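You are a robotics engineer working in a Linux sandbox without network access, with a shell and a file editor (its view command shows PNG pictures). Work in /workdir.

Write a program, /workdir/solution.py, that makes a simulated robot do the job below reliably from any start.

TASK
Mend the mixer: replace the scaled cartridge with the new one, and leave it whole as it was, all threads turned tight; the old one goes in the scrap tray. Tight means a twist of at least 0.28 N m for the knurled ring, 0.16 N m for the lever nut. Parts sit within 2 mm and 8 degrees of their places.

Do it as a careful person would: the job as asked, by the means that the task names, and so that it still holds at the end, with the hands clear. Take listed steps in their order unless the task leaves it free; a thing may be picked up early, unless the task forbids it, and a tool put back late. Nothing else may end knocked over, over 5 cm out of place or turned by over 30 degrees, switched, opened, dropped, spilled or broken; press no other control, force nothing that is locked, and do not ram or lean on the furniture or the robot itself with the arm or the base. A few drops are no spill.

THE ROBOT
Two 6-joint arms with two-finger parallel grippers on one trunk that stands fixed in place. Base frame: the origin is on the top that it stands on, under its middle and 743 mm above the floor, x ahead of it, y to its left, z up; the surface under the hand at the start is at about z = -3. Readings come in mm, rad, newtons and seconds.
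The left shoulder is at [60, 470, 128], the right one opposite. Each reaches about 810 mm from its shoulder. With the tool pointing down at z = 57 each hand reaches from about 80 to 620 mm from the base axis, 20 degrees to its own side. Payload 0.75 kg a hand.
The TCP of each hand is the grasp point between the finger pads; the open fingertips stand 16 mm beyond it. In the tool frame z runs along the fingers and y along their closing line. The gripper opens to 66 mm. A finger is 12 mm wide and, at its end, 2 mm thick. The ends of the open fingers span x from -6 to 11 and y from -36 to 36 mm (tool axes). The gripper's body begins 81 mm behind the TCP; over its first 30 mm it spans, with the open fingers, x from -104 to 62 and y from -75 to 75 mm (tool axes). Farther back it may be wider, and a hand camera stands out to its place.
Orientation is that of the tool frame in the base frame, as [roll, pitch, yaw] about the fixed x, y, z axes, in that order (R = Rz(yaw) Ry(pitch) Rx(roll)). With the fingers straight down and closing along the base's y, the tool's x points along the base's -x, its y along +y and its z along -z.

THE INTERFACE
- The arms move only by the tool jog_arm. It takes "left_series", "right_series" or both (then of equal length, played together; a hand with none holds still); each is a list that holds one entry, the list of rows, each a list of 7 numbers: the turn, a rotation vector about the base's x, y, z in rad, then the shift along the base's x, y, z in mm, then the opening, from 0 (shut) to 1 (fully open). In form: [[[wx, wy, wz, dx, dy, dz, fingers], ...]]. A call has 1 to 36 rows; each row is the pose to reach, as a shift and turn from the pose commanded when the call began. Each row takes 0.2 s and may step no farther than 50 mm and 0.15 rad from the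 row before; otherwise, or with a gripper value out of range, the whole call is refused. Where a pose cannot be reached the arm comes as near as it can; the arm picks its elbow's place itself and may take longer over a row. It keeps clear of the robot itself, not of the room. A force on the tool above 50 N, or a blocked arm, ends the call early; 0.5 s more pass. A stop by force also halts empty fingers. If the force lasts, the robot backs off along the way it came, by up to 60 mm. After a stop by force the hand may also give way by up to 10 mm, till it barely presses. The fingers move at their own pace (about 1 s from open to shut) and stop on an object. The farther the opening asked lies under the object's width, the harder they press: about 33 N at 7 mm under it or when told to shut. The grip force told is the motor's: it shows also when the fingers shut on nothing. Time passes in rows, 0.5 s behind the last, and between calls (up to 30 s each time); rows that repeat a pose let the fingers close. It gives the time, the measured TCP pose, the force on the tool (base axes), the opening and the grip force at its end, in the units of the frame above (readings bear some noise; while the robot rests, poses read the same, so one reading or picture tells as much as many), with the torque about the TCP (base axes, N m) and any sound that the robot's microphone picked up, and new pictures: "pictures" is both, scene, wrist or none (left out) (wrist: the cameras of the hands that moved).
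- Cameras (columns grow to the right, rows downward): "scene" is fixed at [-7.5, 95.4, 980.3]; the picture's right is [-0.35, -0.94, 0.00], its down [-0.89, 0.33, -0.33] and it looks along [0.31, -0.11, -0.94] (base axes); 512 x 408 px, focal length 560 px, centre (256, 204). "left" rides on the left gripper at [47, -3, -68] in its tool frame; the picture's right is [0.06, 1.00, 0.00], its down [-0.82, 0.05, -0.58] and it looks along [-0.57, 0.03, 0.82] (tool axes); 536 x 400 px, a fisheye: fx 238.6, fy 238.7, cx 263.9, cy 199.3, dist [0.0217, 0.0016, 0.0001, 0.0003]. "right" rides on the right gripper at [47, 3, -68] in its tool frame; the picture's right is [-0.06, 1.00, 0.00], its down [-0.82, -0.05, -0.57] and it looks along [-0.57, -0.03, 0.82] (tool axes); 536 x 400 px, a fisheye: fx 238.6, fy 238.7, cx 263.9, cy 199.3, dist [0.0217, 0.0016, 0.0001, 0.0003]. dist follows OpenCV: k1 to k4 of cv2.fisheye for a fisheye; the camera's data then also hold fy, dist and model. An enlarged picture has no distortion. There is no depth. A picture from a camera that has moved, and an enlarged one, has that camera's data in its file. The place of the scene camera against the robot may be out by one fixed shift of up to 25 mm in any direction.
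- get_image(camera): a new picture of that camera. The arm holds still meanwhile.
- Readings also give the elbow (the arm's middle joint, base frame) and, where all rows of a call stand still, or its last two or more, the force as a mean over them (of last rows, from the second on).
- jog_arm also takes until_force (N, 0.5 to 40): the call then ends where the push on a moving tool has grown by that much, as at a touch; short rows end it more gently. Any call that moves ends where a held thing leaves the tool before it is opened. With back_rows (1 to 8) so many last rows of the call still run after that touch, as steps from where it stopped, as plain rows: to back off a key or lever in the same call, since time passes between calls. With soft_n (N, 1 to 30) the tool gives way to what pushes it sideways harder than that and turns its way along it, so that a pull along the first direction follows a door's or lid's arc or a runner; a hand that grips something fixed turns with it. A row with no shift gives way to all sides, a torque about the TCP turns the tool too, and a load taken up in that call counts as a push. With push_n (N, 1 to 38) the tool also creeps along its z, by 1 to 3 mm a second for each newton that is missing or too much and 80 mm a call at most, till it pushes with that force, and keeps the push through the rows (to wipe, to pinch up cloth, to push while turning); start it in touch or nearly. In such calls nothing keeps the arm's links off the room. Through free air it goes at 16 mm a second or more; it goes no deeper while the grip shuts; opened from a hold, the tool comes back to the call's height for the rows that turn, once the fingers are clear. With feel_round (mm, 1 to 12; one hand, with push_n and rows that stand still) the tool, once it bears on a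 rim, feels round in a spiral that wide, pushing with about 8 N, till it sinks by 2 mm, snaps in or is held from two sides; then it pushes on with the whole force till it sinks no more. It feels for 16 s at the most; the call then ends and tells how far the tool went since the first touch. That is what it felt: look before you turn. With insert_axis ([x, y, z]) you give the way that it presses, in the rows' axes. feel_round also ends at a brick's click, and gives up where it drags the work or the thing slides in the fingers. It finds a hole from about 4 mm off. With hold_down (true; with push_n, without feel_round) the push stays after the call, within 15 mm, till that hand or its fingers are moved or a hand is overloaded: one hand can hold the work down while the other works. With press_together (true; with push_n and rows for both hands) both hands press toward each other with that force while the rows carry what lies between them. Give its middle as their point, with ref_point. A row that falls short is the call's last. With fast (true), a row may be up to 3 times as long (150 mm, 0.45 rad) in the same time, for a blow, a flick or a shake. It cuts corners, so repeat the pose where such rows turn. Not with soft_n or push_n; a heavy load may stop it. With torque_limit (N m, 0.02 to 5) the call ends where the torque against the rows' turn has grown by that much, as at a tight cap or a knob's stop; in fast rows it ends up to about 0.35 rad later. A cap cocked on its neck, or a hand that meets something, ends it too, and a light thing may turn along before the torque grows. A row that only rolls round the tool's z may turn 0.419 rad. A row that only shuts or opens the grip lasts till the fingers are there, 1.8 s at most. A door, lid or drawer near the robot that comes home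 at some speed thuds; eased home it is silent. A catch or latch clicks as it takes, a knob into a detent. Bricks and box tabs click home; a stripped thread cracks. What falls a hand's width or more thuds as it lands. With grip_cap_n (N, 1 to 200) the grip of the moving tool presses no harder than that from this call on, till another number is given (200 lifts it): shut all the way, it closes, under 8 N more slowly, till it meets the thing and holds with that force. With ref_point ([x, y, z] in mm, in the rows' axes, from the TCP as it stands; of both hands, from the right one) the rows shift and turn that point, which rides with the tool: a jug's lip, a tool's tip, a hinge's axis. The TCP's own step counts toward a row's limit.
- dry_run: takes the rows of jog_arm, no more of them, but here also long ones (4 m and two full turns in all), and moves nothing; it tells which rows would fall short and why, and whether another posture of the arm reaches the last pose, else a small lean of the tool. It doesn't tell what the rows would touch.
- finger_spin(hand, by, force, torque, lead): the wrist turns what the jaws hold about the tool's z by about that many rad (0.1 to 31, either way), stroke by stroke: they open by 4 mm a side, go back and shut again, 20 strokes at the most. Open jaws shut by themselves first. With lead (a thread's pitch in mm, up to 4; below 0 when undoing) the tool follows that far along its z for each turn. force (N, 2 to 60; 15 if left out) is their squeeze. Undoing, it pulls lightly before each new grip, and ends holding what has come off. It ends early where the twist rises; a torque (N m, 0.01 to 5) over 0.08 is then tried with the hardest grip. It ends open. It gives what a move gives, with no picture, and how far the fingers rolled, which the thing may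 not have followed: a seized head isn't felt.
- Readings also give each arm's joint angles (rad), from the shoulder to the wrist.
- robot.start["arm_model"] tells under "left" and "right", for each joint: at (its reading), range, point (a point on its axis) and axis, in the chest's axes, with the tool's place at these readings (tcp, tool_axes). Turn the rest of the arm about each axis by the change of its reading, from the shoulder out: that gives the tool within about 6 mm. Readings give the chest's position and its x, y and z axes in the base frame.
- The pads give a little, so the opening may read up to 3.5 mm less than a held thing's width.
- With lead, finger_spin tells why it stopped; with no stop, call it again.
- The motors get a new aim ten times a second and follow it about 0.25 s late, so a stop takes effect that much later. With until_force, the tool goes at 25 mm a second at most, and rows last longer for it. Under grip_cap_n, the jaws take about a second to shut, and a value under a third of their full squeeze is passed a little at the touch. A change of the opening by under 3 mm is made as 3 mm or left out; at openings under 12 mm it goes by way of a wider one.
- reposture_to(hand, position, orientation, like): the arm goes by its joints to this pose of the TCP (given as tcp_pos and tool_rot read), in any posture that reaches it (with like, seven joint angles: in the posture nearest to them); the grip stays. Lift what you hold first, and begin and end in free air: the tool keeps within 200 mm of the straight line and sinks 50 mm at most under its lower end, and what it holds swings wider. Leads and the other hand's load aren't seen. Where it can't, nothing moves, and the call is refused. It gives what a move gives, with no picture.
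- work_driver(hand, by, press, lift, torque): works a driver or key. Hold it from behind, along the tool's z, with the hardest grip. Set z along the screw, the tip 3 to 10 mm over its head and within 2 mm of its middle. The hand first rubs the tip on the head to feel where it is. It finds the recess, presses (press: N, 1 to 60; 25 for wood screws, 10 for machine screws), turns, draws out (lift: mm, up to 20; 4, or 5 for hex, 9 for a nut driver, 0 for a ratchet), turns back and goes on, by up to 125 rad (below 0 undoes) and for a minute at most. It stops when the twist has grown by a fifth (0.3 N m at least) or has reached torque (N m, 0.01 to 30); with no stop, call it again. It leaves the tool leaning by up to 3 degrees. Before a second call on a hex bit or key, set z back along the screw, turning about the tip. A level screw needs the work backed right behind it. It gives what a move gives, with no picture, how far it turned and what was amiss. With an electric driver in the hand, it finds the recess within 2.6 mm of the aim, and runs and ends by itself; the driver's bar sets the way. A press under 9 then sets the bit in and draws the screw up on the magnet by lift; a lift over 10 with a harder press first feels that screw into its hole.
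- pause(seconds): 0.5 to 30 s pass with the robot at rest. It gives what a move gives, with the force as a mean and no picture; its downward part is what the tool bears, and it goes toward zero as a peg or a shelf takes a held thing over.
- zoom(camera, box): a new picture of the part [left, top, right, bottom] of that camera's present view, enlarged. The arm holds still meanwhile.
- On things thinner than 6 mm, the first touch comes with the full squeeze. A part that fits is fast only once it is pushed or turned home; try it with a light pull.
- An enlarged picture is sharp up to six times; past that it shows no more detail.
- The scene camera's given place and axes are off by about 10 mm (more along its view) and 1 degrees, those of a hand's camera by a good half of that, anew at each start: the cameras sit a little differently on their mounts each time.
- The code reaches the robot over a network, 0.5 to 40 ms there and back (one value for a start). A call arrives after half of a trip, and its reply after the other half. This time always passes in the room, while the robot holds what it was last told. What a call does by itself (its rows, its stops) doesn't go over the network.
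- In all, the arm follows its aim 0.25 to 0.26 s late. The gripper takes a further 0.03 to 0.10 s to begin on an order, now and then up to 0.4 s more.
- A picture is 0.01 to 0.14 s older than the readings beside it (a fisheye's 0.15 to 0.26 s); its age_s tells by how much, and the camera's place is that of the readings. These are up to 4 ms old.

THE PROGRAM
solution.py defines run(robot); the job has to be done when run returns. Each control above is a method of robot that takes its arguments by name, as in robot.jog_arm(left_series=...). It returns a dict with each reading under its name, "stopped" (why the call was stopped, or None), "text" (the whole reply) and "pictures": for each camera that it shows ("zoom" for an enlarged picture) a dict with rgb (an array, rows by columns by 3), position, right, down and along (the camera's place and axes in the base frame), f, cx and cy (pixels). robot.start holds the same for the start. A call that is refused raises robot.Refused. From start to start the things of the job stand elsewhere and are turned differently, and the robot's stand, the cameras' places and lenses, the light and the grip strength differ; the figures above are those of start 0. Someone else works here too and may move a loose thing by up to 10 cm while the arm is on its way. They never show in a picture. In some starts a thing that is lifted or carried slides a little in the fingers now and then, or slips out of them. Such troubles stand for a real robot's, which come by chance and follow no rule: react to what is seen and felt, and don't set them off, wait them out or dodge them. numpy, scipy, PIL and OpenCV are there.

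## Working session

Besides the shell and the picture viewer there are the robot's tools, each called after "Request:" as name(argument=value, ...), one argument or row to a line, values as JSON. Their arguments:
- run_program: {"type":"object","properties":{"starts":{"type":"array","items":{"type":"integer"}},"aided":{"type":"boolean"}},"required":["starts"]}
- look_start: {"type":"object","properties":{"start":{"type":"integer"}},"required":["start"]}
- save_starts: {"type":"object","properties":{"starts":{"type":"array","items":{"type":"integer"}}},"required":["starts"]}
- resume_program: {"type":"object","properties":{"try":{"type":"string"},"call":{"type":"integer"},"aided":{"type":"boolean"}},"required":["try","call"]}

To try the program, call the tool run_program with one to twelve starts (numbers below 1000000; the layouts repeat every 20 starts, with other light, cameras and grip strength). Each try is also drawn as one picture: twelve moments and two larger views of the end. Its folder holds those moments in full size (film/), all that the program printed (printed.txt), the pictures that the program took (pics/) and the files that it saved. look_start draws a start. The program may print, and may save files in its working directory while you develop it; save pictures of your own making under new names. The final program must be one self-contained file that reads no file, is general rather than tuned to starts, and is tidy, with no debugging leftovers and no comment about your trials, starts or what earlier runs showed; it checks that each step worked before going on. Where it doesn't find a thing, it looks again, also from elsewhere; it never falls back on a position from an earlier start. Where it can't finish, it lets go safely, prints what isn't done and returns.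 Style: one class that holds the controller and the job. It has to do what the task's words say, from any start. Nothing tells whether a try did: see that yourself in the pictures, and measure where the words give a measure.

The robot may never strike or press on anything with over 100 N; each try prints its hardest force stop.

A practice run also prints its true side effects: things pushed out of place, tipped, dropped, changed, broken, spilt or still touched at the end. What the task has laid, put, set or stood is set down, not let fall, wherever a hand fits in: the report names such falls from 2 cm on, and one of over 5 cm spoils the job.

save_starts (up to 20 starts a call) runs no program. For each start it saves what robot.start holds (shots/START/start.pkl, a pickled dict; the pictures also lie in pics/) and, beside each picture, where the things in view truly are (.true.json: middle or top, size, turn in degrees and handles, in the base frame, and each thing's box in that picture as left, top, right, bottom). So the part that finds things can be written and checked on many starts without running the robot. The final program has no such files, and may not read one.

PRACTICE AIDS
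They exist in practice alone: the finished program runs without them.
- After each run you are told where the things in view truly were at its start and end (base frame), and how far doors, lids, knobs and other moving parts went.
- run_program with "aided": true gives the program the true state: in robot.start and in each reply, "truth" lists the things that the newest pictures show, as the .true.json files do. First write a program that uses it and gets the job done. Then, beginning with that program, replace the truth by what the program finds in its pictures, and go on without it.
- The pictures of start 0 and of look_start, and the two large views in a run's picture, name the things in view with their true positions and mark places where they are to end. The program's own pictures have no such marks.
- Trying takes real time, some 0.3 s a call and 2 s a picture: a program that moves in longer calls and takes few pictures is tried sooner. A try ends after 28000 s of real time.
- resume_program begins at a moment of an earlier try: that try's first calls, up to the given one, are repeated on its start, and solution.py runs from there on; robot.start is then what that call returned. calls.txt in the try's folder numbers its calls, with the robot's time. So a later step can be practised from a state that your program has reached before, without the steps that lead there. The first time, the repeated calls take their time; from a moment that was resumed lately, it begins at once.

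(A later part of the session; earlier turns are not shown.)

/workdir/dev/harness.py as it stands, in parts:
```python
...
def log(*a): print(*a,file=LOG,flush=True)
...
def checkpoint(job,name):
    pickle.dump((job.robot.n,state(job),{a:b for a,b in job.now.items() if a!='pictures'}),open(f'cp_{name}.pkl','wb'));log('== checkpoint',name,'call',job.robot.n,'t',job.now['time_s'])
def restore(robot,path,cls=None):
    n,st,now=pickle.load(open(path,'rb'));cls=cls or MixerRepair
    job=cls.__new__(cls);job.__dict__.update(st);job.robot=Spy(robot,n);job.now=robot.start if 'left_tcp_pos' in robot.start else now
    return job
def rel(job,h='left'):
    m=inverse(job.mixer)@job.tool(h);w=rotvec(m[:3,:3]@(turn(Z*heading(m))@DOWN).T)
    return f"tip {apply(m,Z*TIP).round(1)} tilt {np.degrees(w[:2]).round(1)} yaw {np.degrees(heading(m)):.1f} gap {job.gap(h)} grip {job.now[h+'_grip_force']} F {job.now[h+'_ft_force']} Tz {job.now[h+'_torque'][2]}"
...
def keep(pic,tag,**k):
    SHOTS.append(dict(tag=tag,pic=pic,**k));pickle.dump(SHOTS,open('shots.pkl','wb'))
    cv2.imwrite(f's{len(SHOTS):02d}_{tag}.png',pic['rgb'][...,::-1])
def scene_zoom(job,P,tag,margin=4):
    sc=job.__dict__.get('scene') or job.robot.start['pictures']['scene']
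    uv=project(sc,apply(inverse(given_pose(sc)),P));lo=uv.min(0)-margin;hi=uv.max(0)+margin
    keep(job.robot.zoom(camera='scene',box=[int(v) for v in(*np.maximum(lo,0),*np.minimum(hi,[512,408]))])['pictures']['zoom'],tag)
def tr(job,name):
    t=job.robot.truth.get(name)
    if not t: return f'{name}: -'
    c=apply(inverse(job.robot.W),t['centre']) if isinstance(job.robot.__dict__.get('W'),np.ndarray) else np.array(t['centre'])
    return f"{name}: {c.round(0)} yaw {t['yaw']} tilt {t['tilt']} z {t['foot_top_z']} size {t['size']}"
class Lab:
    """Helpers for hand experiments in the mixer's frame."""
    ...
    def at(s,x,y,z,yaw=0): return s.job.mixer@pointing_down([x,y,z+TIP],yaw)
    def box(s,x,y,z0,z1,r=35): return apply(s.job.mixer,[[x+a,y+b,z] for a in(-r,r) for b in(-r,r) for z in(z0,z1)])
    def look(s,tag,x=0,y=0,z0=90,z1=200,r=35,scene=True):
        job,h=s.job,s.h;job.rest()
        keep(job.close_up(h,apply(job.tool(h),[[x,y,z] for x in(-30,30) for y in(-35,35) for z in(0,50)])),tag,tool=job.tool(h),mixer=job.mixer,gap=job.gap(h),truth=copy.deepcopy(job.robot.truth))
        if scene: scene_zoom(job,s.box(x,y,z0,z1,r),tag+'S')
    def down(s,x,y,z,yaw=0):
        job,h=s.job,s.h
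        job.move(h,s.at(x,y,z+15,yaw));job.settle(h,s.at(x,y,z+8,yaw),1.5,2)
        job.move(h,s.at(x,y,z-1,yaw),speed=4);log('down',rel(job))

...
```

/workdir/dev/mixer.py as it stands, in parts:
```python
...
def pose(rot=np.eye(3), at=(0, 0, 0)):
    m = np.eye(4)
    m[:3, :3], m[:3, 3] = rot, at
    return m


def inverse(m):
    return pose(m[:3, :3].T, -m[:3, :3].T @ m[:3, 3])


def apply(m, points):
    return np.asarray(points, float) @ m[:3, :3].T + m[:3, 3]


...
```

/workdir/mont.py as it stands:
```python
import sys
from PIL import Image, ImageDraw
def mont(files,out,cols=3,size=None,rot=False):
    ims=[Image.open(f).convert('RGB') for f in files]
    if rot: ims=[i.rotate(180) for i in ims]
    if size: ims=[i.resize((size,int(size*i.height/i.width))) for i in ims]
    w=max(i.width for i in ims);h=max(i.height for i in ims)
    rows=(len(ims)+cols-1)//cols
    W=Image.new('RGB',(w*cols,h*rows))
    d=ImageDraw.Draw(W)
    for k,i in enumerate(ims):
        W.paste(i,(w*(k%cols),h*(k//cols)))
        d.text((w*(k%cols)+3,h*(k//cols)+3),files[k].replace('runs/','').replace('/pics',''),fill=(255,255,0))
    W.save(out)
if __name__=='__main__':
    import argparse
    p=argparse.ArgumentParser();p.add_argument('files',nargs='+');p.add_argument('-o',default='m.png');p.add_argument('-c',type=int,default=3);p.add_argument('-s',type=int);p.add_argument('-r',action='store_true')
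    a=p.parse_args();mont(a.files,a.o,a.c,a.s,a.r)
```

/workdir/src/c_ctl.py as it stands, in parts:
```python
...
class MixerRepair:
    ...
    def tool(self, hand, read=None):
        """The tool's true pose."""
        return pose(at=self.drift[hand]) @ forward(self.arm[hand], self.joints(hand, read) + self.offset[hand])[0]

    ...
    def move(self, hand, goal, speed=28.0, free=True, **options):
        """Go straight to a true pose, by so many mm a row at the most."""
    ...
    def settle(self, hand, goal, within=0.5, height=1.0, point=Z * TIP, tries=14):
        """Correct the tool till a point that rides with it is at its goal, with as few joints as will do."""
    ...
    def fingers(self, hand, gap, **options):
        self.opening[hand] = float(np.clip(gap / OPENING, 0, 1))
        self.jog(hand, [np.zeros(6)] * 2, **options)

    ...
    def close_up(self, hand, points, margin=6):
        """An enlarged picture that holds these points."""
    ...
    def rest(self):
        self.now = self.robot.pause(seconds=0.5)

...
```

```bash
cd /workdir && cat runs/019_start*/log.txt | cut -c1-200;  python3 mont.py runs/019_start5/s*.png -c 4 -s 450
```

```text
grip True 4 tip [ -0.2  -0.2 149.4] tilt [-0.2  0. ] yaw 159.5 gap 22.7 grip 31.4 F [2.5, -2.9, 4.3] Tz 0.01 61.0
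turned 4.89 tip [  0.7   0.2 150.4] tilt [0.1 0. ] yaw 80.0 gap 22.7 grip 31.0 F [-2.2, 3.9, -5.2] Tz 0.0
pull 0.1 1.2 tip [  0.7   0.3 150.6] tilt [0.4 0.1] yaw 80.0 gap 22.7 grip 31.5 F [-3.4, 6.4, -16.7] Tz -0.01
grip True 1 tip [  0.3  -0.2 151.1] tilt [0.3 0.1] yaw 159.3 gap 22.9 grip 30.6 F [0.0, 1.0, 0.5] Tz 0.02 73.9
turned 4.89 tip [  0.4  -0.1 151.9] tilt [0.5 0.6] yaw 79.7 gap 22.9 grip 30.3 F [-1.3, 2.0, 0.7] Tz -0.04
pull 0.2 1.0 tip [  0.4  -0.1 152.1] tilt [0.7 0.6] yaw 79.9 gap 22.9 grip 30.7 F [-4.4, 5.3, -15.6] Tz -0.03
grip True 2 tip [  0.6  -0.2 152.4] tilt [-0.1 -0. ] yaw 159.5 gap 23.0 grip 30.8 F [1.0, -3.7, -0.1] Tz -0.02 87.8
turned 4.89 tip [  0.3  -0.4 153.4] tilt [0.1 0.3] yaw 79.7 gap 23.0 grip 30.9 F [3.9, -4.5, 3.4] Tz 0.0
pull 0.1 1.2 tip [  0.4  -0.4 153.5] tilt [0.5 0.5] yaw 79.8 gap 23.0 grip 31.1 F [-5.0, 7.7, -16.1] Tz -0.03
grip True 3 tip [  0.1   0.1 152.4] tilt [ 0.2 -0.4] yaw 159.5 gap 22.7 grip 31.3 F [0.8, 0.2, 0.3] Tz -0.03 103.3
turned 4.89 tip [  0.6   0.3 153.5] tilt [ 0.5 -0.1] yaw 79.8 gap 22.7 grip 31.1 F [-0.9, 1.1, 1.7] Tz -0.02
pull 0.1 1.2 tip [  0.7   0.3 153.6] tilt [0.8 0. ] yaw 80.0 gap 22.7 grip 30.7 F [-4.7, 7.5, -15.9] Tz 0.0
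grip True 1 tip [  0.4  -0.1 153. ] tilt [ 0. -0.] yaw 159.4 gap 22.9 grip 31.2 F [6.0, -8.2, 1.7] Tz -0.01 116.3
turned 4.89 tip [  0.8  -0.4 154.3] tilt [0.2 0.1] yaw 79.7 gap 22.9 grip 31.2 F [-0.8, 0.9, -1.3] Tz -0.03
pull 4.7 6.0 tip [  1.3  -1.1 159. ] tilt [ 0.1 -0.1] yaw 79.9 gap 22.9 grip 31.0 F [-1.6, 3.7, -4.1] Tz -0.02
lever nut: [320.  77. 186.] yaw -91.0 tilt 1 z [179.0, 194.0] size [24.0, 24.0, 15.0] tip [ -0.2  -1.6 183.3] tilt [-0.7  0. ] yaw 0.4 gap 22.9 grip 30.5 F [1.9, -4.9, -1.5] Tz 0.0
down tip [ 19.2 129.9   2.4] tilt [ 0.1 -0.1] yaw 0.0 gap 22.9 grip 31.4 F [-0.2, -0.4, 5.4] Tz 0.01
grip tip [  0.2  -0.5 136.9] tilt [-0.1 -0. ] yaw 0.2 gap 47.4 grip 30.7 F [-2.2, 3.2, 0.2] Tz -0.02
down tip [-39.4 200.2   5.7] tilt [-0.3 -0.5] yaw 0.2 gap 47.4 grip 30.7 F [0.5, 0.9, 12.0] Tz 0.07
grip tip [  0.3  -0.8 112.1] tilt [-0.3 -0.1] yaw 0.1 gap 47.0 grip 30.8 F [-1.2, 3.0, -1.0] Tz -0.02
down tip [-80.5 130.8   3.6] tilt [ 0.  -0.1] yaw -0.0 gap 47.0 grip 30.9 F [0.9, -1.2, 2.2] Tz 0.1
grip True 2 tip [  0.1  -0.5 110.4] tilt [ 0.1 -0. ] yaw 159.5 gap 40.1 grip 30.8 F [4.8, -7.1, 0.6] Tz 0.01 220.8
turned 4.89 tip [  0.5  -0.3 111.6] tilt [0.3 0.3] yaw 79.9 gap 40.1 grip 30.8 F [-0.9, 0.2, -0.1] Tz -0.01
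pull -0.0 1.2 tip [  0.6  -0.3 111.6] tilt [0.3 0.2] yaw 80.0 gap 40.1 grip 30.4 F [1.3, -1.4, -18.5] Tz -0.05
grip True 3 tip [  0.7  -0.8 111.5] tilt [-0.4 -0.3] yaw 159.4 gap 39.5 grip 30.7 F [1.3, -0.1, 0.0] Tz -0.01 235.9
turned 4.89 tip [  0.2  -1.3 112.4] tilt [-0.1 -0.2] yaw 79.5 gap 39.5 grip 30.8 F [2.1, -1.9, -1.7] Tz -0.03
pull 0.0 1.0 tip [  0.2  -1.4 112.4] tilt [-0.1 -0.2] yaw 79.6 gap 39.5 grip 30.9 F [1.8, -0.8, -16.2] Tz 0.01
grip True 2 tip [ -0.3  -0.4 114.6] tilt [0.2 0.1] yaw 159.4 gap 40.1 grip 30.4 F [-1.5, 2.3, -0.4] Tz -0.03 249.8
turned 4.89 tip [  0.5   0.1 115.7] tilt [0.4 0.2] yaw 79.6 gap 40.1 grip 31.3 F [-3.6, 4.1, 2.5] Tz -0.04
pull 0.0 1.1 tip [  0.4   0.1 115.7] tilt [0.4 0.3] yaw 80.0 gap 40.1 grip 31.1 F [-0.7, 0.7, -17.3] Tz 0.02
grip True 1 tip [  0.1  -0.3 113.4] tilt [0.2 0.1] yaw 159.3 gap 39.7 grip 30.7 F [2.8, -2.5, 0.7] Tz 0.0 262.6
turned 4.89 tip [  0.4  -0.7 115.8] tilt [0.5 0.1] yaw 79.6 gap 39.6 grip 30.9 F [0.4, 1.0, -1.2] Tz 0.01
pull 4.1 6.5 tip [  0.2   0.1 119.9] tilt [0.5 0.2] yaw 79.8 gap 39.6 grip 31.0 F [0.7, -0.5, -3.8] Tz 0.03
knurled ring: [319.  77. 176.] yaw -8.0 tilt 0 z [167.0, 185.0] size [41.0, 41.0, 18.0] tip [ -1.   -1.6 177.5] tilt [-0.5  0.2] yaw 0.3 gap 39.6 grip 31.2 F [0.3, -2.9, -2.3] Tz 0.0
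== checkpoint ringoff call 192 t 274.2
down tip [ 58.6 190.8   8.7] tilt [-0.1  0.1] yaw -0.1 gap 39.6 grip 30.6 F [1.4, 0.5, 1.3] Tz 0.04
knurled ring: [361. 275.   8.] yaw -8.0 tilt 0 z [-1.0, 17.0] size [41.0, 41.0, 18.0]
== checkpoint old call 214 t 298.8
```

View /workdir/m.png

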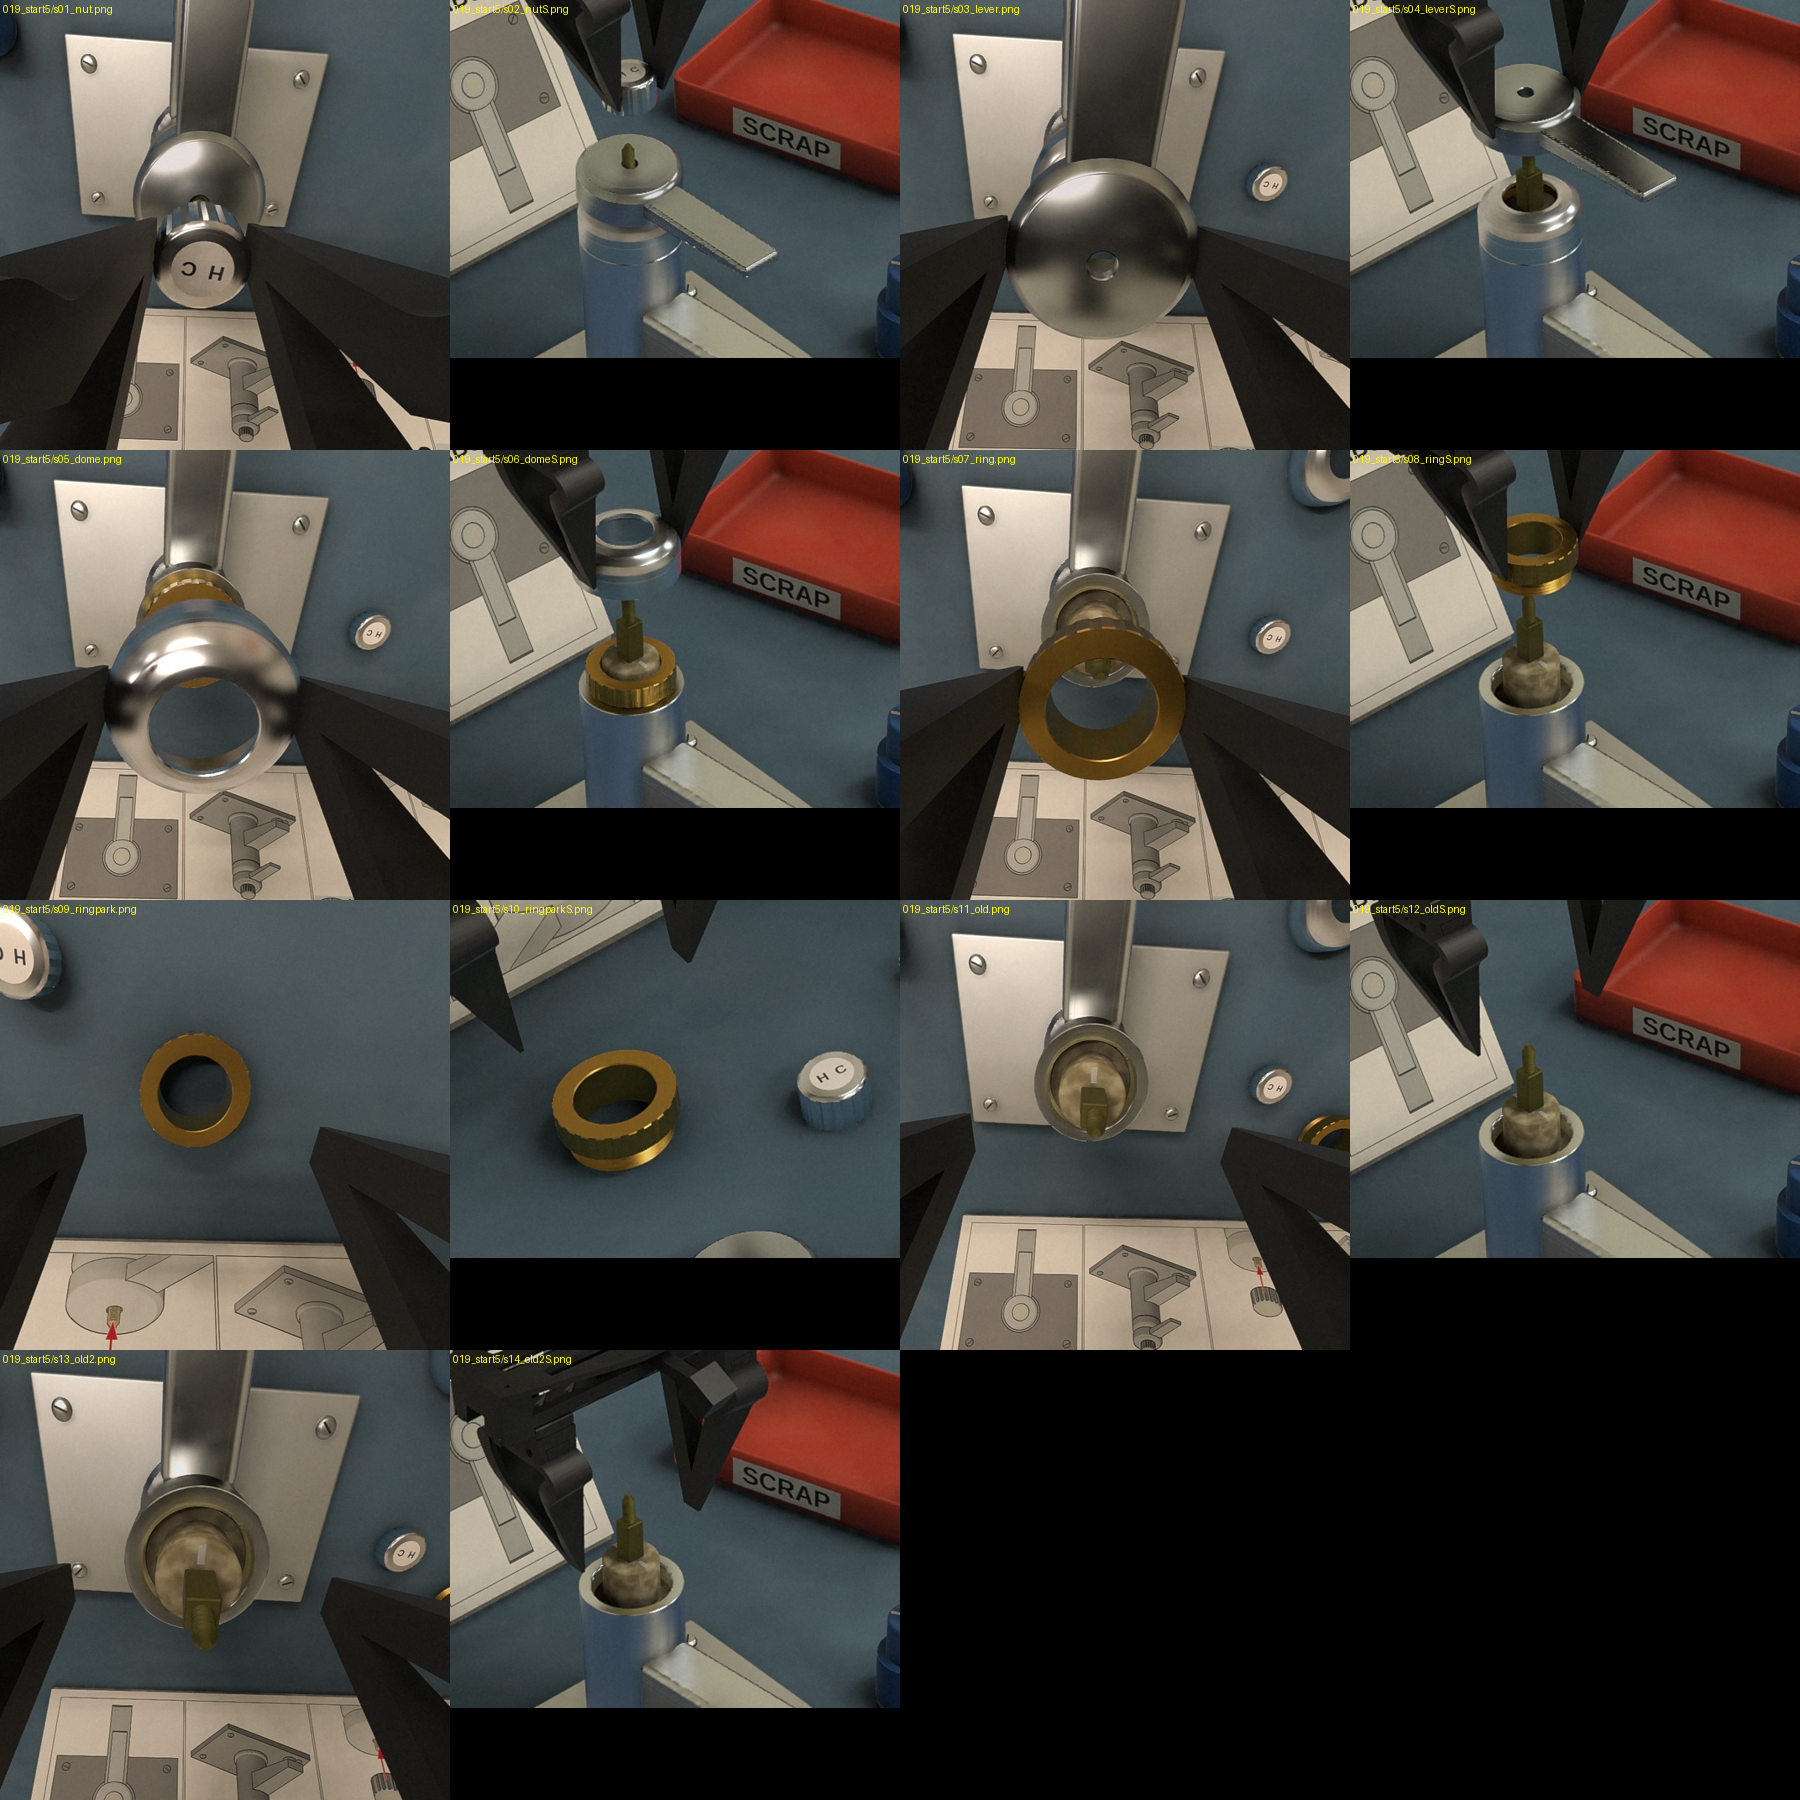

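```bash
cd /workdir && cat > solution.py <<'EOF'
import sys; sys.path.insert(0,'/workdir/dev')
from harness import *
def run(robot):
    job=restore(robot,'/workdir/runs/019_start5/cp_old.pkl');h='left';R=job.robot
    L=Lab(job,5);at,look,down=L.at,L.look,L.down
    job.fingers(h,40);job.move(h,at(0,0,111),speed=8);job.settle(h,at(0,0,111),.7,1.3);job.fingers(h,0);log('grip',rel(job));look('oldgrip')
    for i in range(4):
        job.move(h,pose(at=Z*5)@job.tool(h),free=False);log(rel(job))
    job.move(h,at(0,0,165),speed=5);look('oldout');log(tr(job,'scaled cartridge'),rel(job))
    job.move(h,at(0,0,200));job.move(h,at(-150,-50,200));look('oldhigh',-150,-50,140,260,50);down(-150,-50,41);job.fingers(h,60);job.move(h,at(-150,-50,120));look('oldpark',-150,-50,0,90);log(tr(job,'scaled cartridge'))
    job.move(h,at(-150,-50,200));job.fingers(h,66);job.move(h,at(47,0,130));job.rest();keep(job.close_up(h,L.box(0,0,70,108,24)),'bore',tool=job.tool(h),mixer=job.mixer)
    job.move(h,at(0,0,125));job.rest();keep(job.close_up(h,L.box(0,0,70,108,24)),'bore2',tool=job.tool(h),mixer=job.mixer);scene_zoom(job,L.box(0,0,90,120,25),'boreS')
    c=apply(inverse(job.mixer),[273,-53,0]);log(c)
    job.move(h,at(0,0,160));job.move(h,at(c[0],c[1],140))
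    for k,(dx,z) in enumerate(((47,130),(0,130),(0,95))):
        job.move(h,at(c[0]+dx,c[1],z));job.rest();keep(job.close_up(h,L.box(c[0],c[1],0,87,20)),f'new{k}',tool=job.tool(h),mixer=job.mixer)
    scene_zoom(job,L.box(c[0],c[1],0,90,20),'newS')
    checkpoint(job,'empty')
EOF
```

```text
(no output)
```

Request:
resume_program(
  try="019_start5",
  call=214,
  aided=true,
)

```text
start 5: the program crashed; ended at 342 s after 41 calls; force stops 0; side effects: none; picture: runs/020_start5/film.png
truly, at the start (base frame, mm): new cartridge middle [273.0, -53.0, 42.0], turned -56.0 degrees; mixer lever middle [288.0, 76.0, 139.0], turned -85.0 degrees; dome cover middle [321.0, 79.0, 117.0], turned -85.0 degrees; lever nut middle [321.0, 79.0, 153.0], turned 29.0 degrees; scrap tray top [459.0, -159.0, 3.0], turned -158.0 degrees; leaflet middle [547.0, 210.0, 131.0], turned -84.0 degrees; scrap tray middle [459.0, -159.0, 14.0], turned -158.0 degrees
truly, at the end (base frame, mm): new cartridge middle [273.0, -53.0, 42.0], turned -56.0 degrees; mixer lever middle [230.0, 274.0, 9.0], turned -85.0 degrees; knurled ring middle [361.0, 275.0, 8.0], turned -8.0 degrees; dome cover middle [228.0, 204.0, 9.0], turned -85.0 degrees; lever nut middle [327.0, 212.0, 6.0], turned -92.0 degrees; scaled cartridge middle [177.0, 17.0, 42.0], turned -87.0 degrees; scrap tray top [459.0, -159.0, 3.0], turned -158.0 degrees; leaflet middle [547.0, 210.0, 131.0], turned -84.0 degrees; scrap tray middle [459.0, -159.0, 14.0], turned -158.0 degrees
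Traceback (most recent call last):
  File "solution.py", line 14, in run
    job.move(h,at(0,0,160));job.move(h,at(c[0],c[1],140))
                            ~~~~~~~~^^^^^^^^^^^^^^^^^^^^^
  File "/workdir/dev/mixer.py", line 438, in move
    return self.follow(hand, path, free, **options)
           ~~~~~~~~~~~^^^^^^^^^^^^^^^^^^^^^^^^^^^^^
  File "/workdir/dev/mixer.py", line 415, in follow
    self.jog(hand, [np.roll(difference(m, self.aim[hand]), 3) for m in aims[k:k + 30]], **options)
    ~~~~~~~~^^^^^^^^^^^^^^^^^^^^^^^^^^^^^^^^^^^^^^^^^^^^^^^^^^^^^^^^^^^^^^^^^^^^^^^^^^^^^^^^^^^^^^
  File "/workdir/dev/mixer.py", line 395, in jog
    self.now = self.robot.jog_arm(**{hand + "_series": [rows]}, **options)
               ~~~~~~~~~~~~~~~~~~^^^^^^^^^^^^^^^^^^^^^^^^^^^^^^^^^^^^^^^^^
  File "/workdir/dev/harness.py", line 17, in g
    r=f(**k);s._t(r)
Refused: row 9 steps farther than a row can; nothing moved
```

```bash
cd /workdir && cat runs/020_start*/log.txt | cut -c1-200;  python3 mont.py runs/020_start5/s*.png -c 5 -s 400
```

```text
grip tip [ -0.2  -0.6 111. ] tilt [-0.2 -0.1] yaw 0.0 gap 24.9 grip 30.2 F [1.4, -2.4, 3.7] Tz 0.0
tip [ -0.1  -0.6 111. ] tilt [-0.2 -0.1] yaw 0.0 gap 24.9 grip 31.5 F [0.7, -1.4, -12.6] Tz -0.01
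tip [ -0.2  -0.6 111. ] tilt [-0.2 -0. ] yaw 0.0 gap 24.9 grip 31.2 F [1.0, -1.6, -14.1] Tz -0.02
tip [ -0.2  -0.1 111.9] tilt [-0.1  0. ] yaw -0.0 gap 24.9 grip 31.6 F [-3.1, 2.8, -19.0] Tz -0.02
tip [ -0.4   0.1 112.2] tilt [0.  0.1] yaw -0.0 gap 24.9 grip 31.1 F [-1.1, 2.4, -17.7] Tz 0.02
scaled cartridge: [321.  79. 164.] yaw -85.0 tilt 1 z [120.0, 208.0] size [35.0, 35.0, 87.0] tip [  0.1   0.1 163.5] tilt [-0.1 -0.1] yaw -0.1 gap 24.9 grip 31.0 F [0.3, -0.5, -4.3] Tz 0.03
down tip [-149.5  -50.7   42. ] tilt [-0.3 -0.1] yaw -0.0 gap 24.9 grip 30.9 F [1.3, -2.5, 10.9] Tz -0.02
scaled cartridge: [177.  17.  42.] yaw -87.0 tilt 0 z [-1.0, 85.0] size [35.0, 35.0, 87.0]
[ -55.03 -120.78   -3.09]
```

View /workdir/m.png

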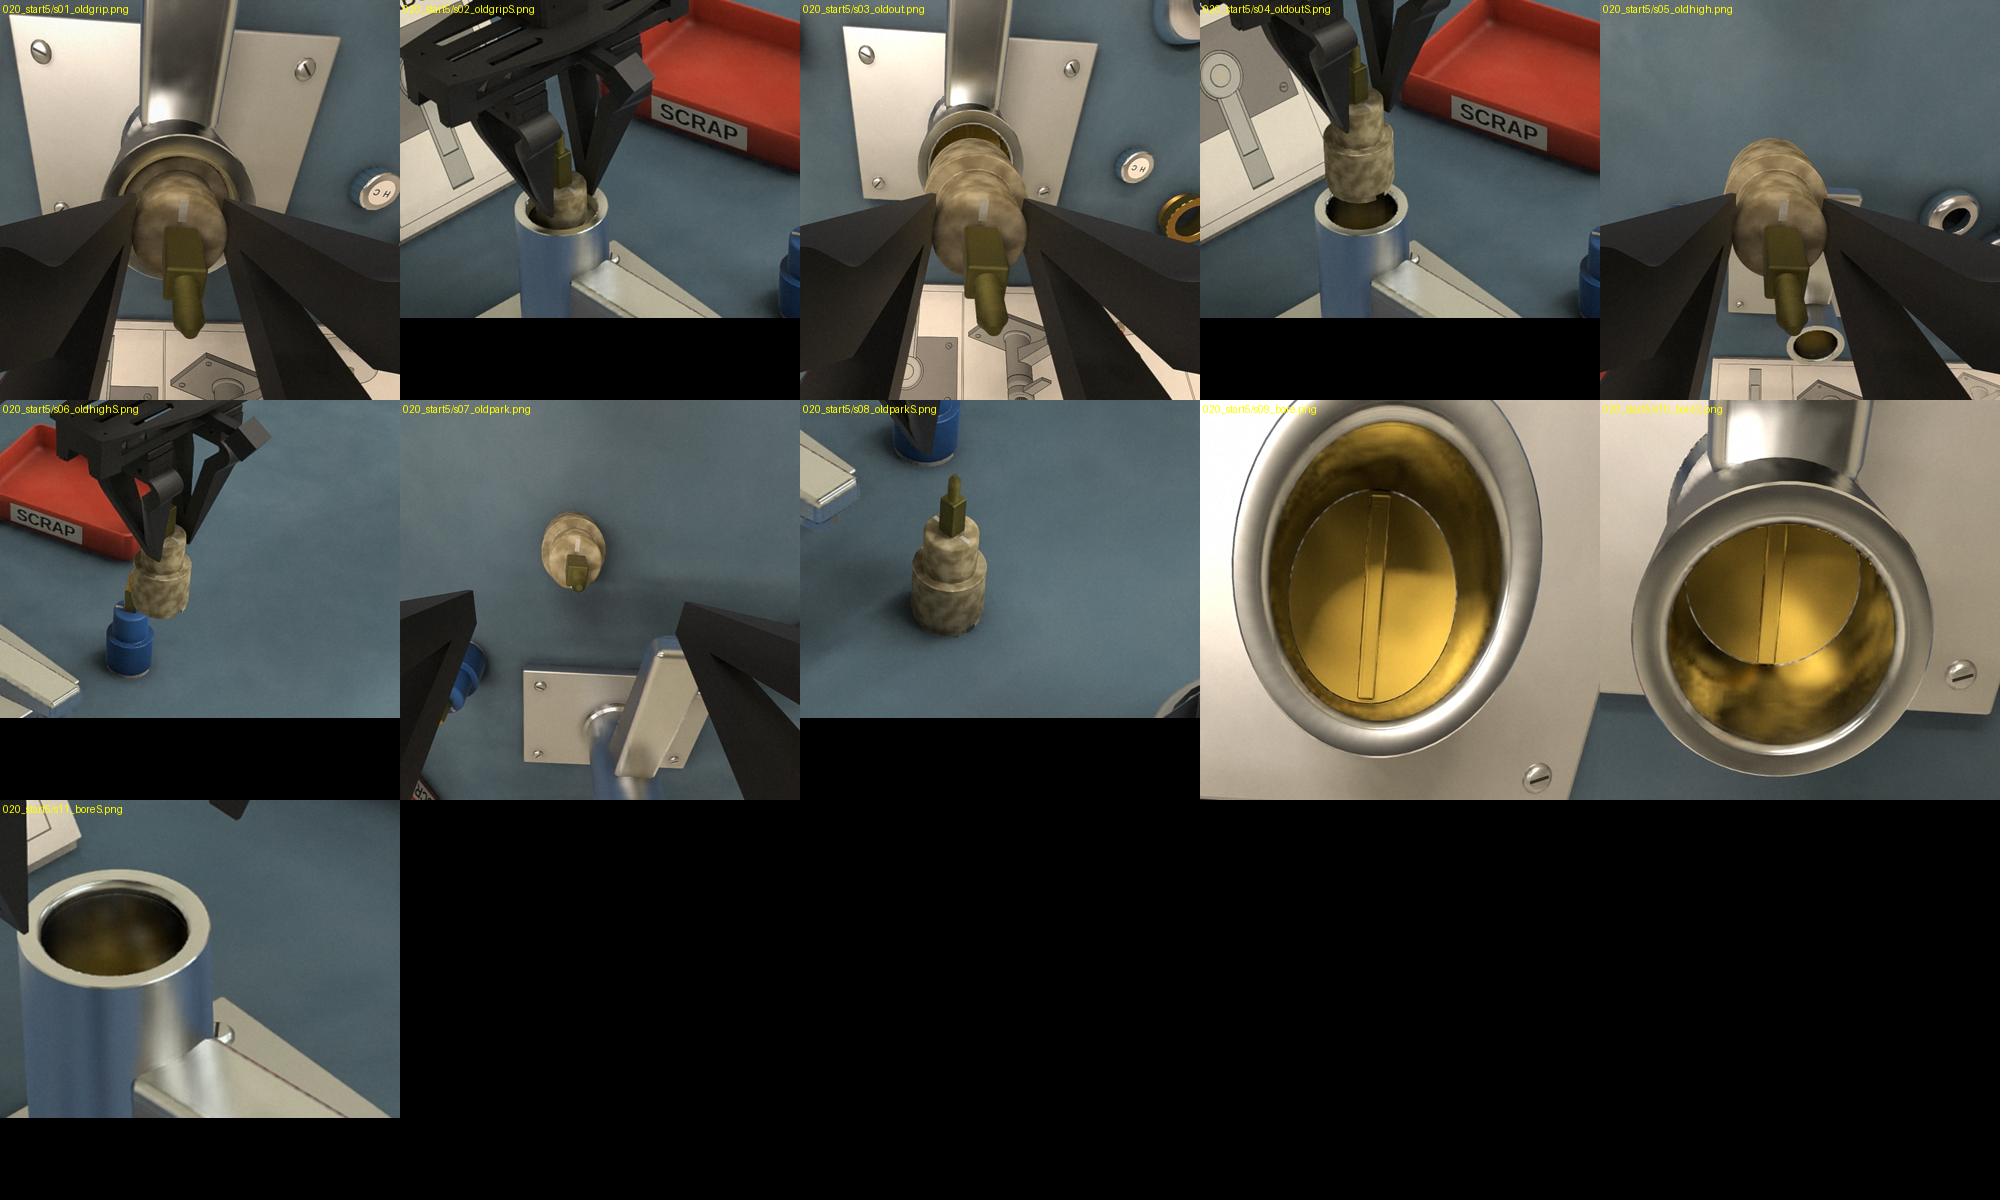

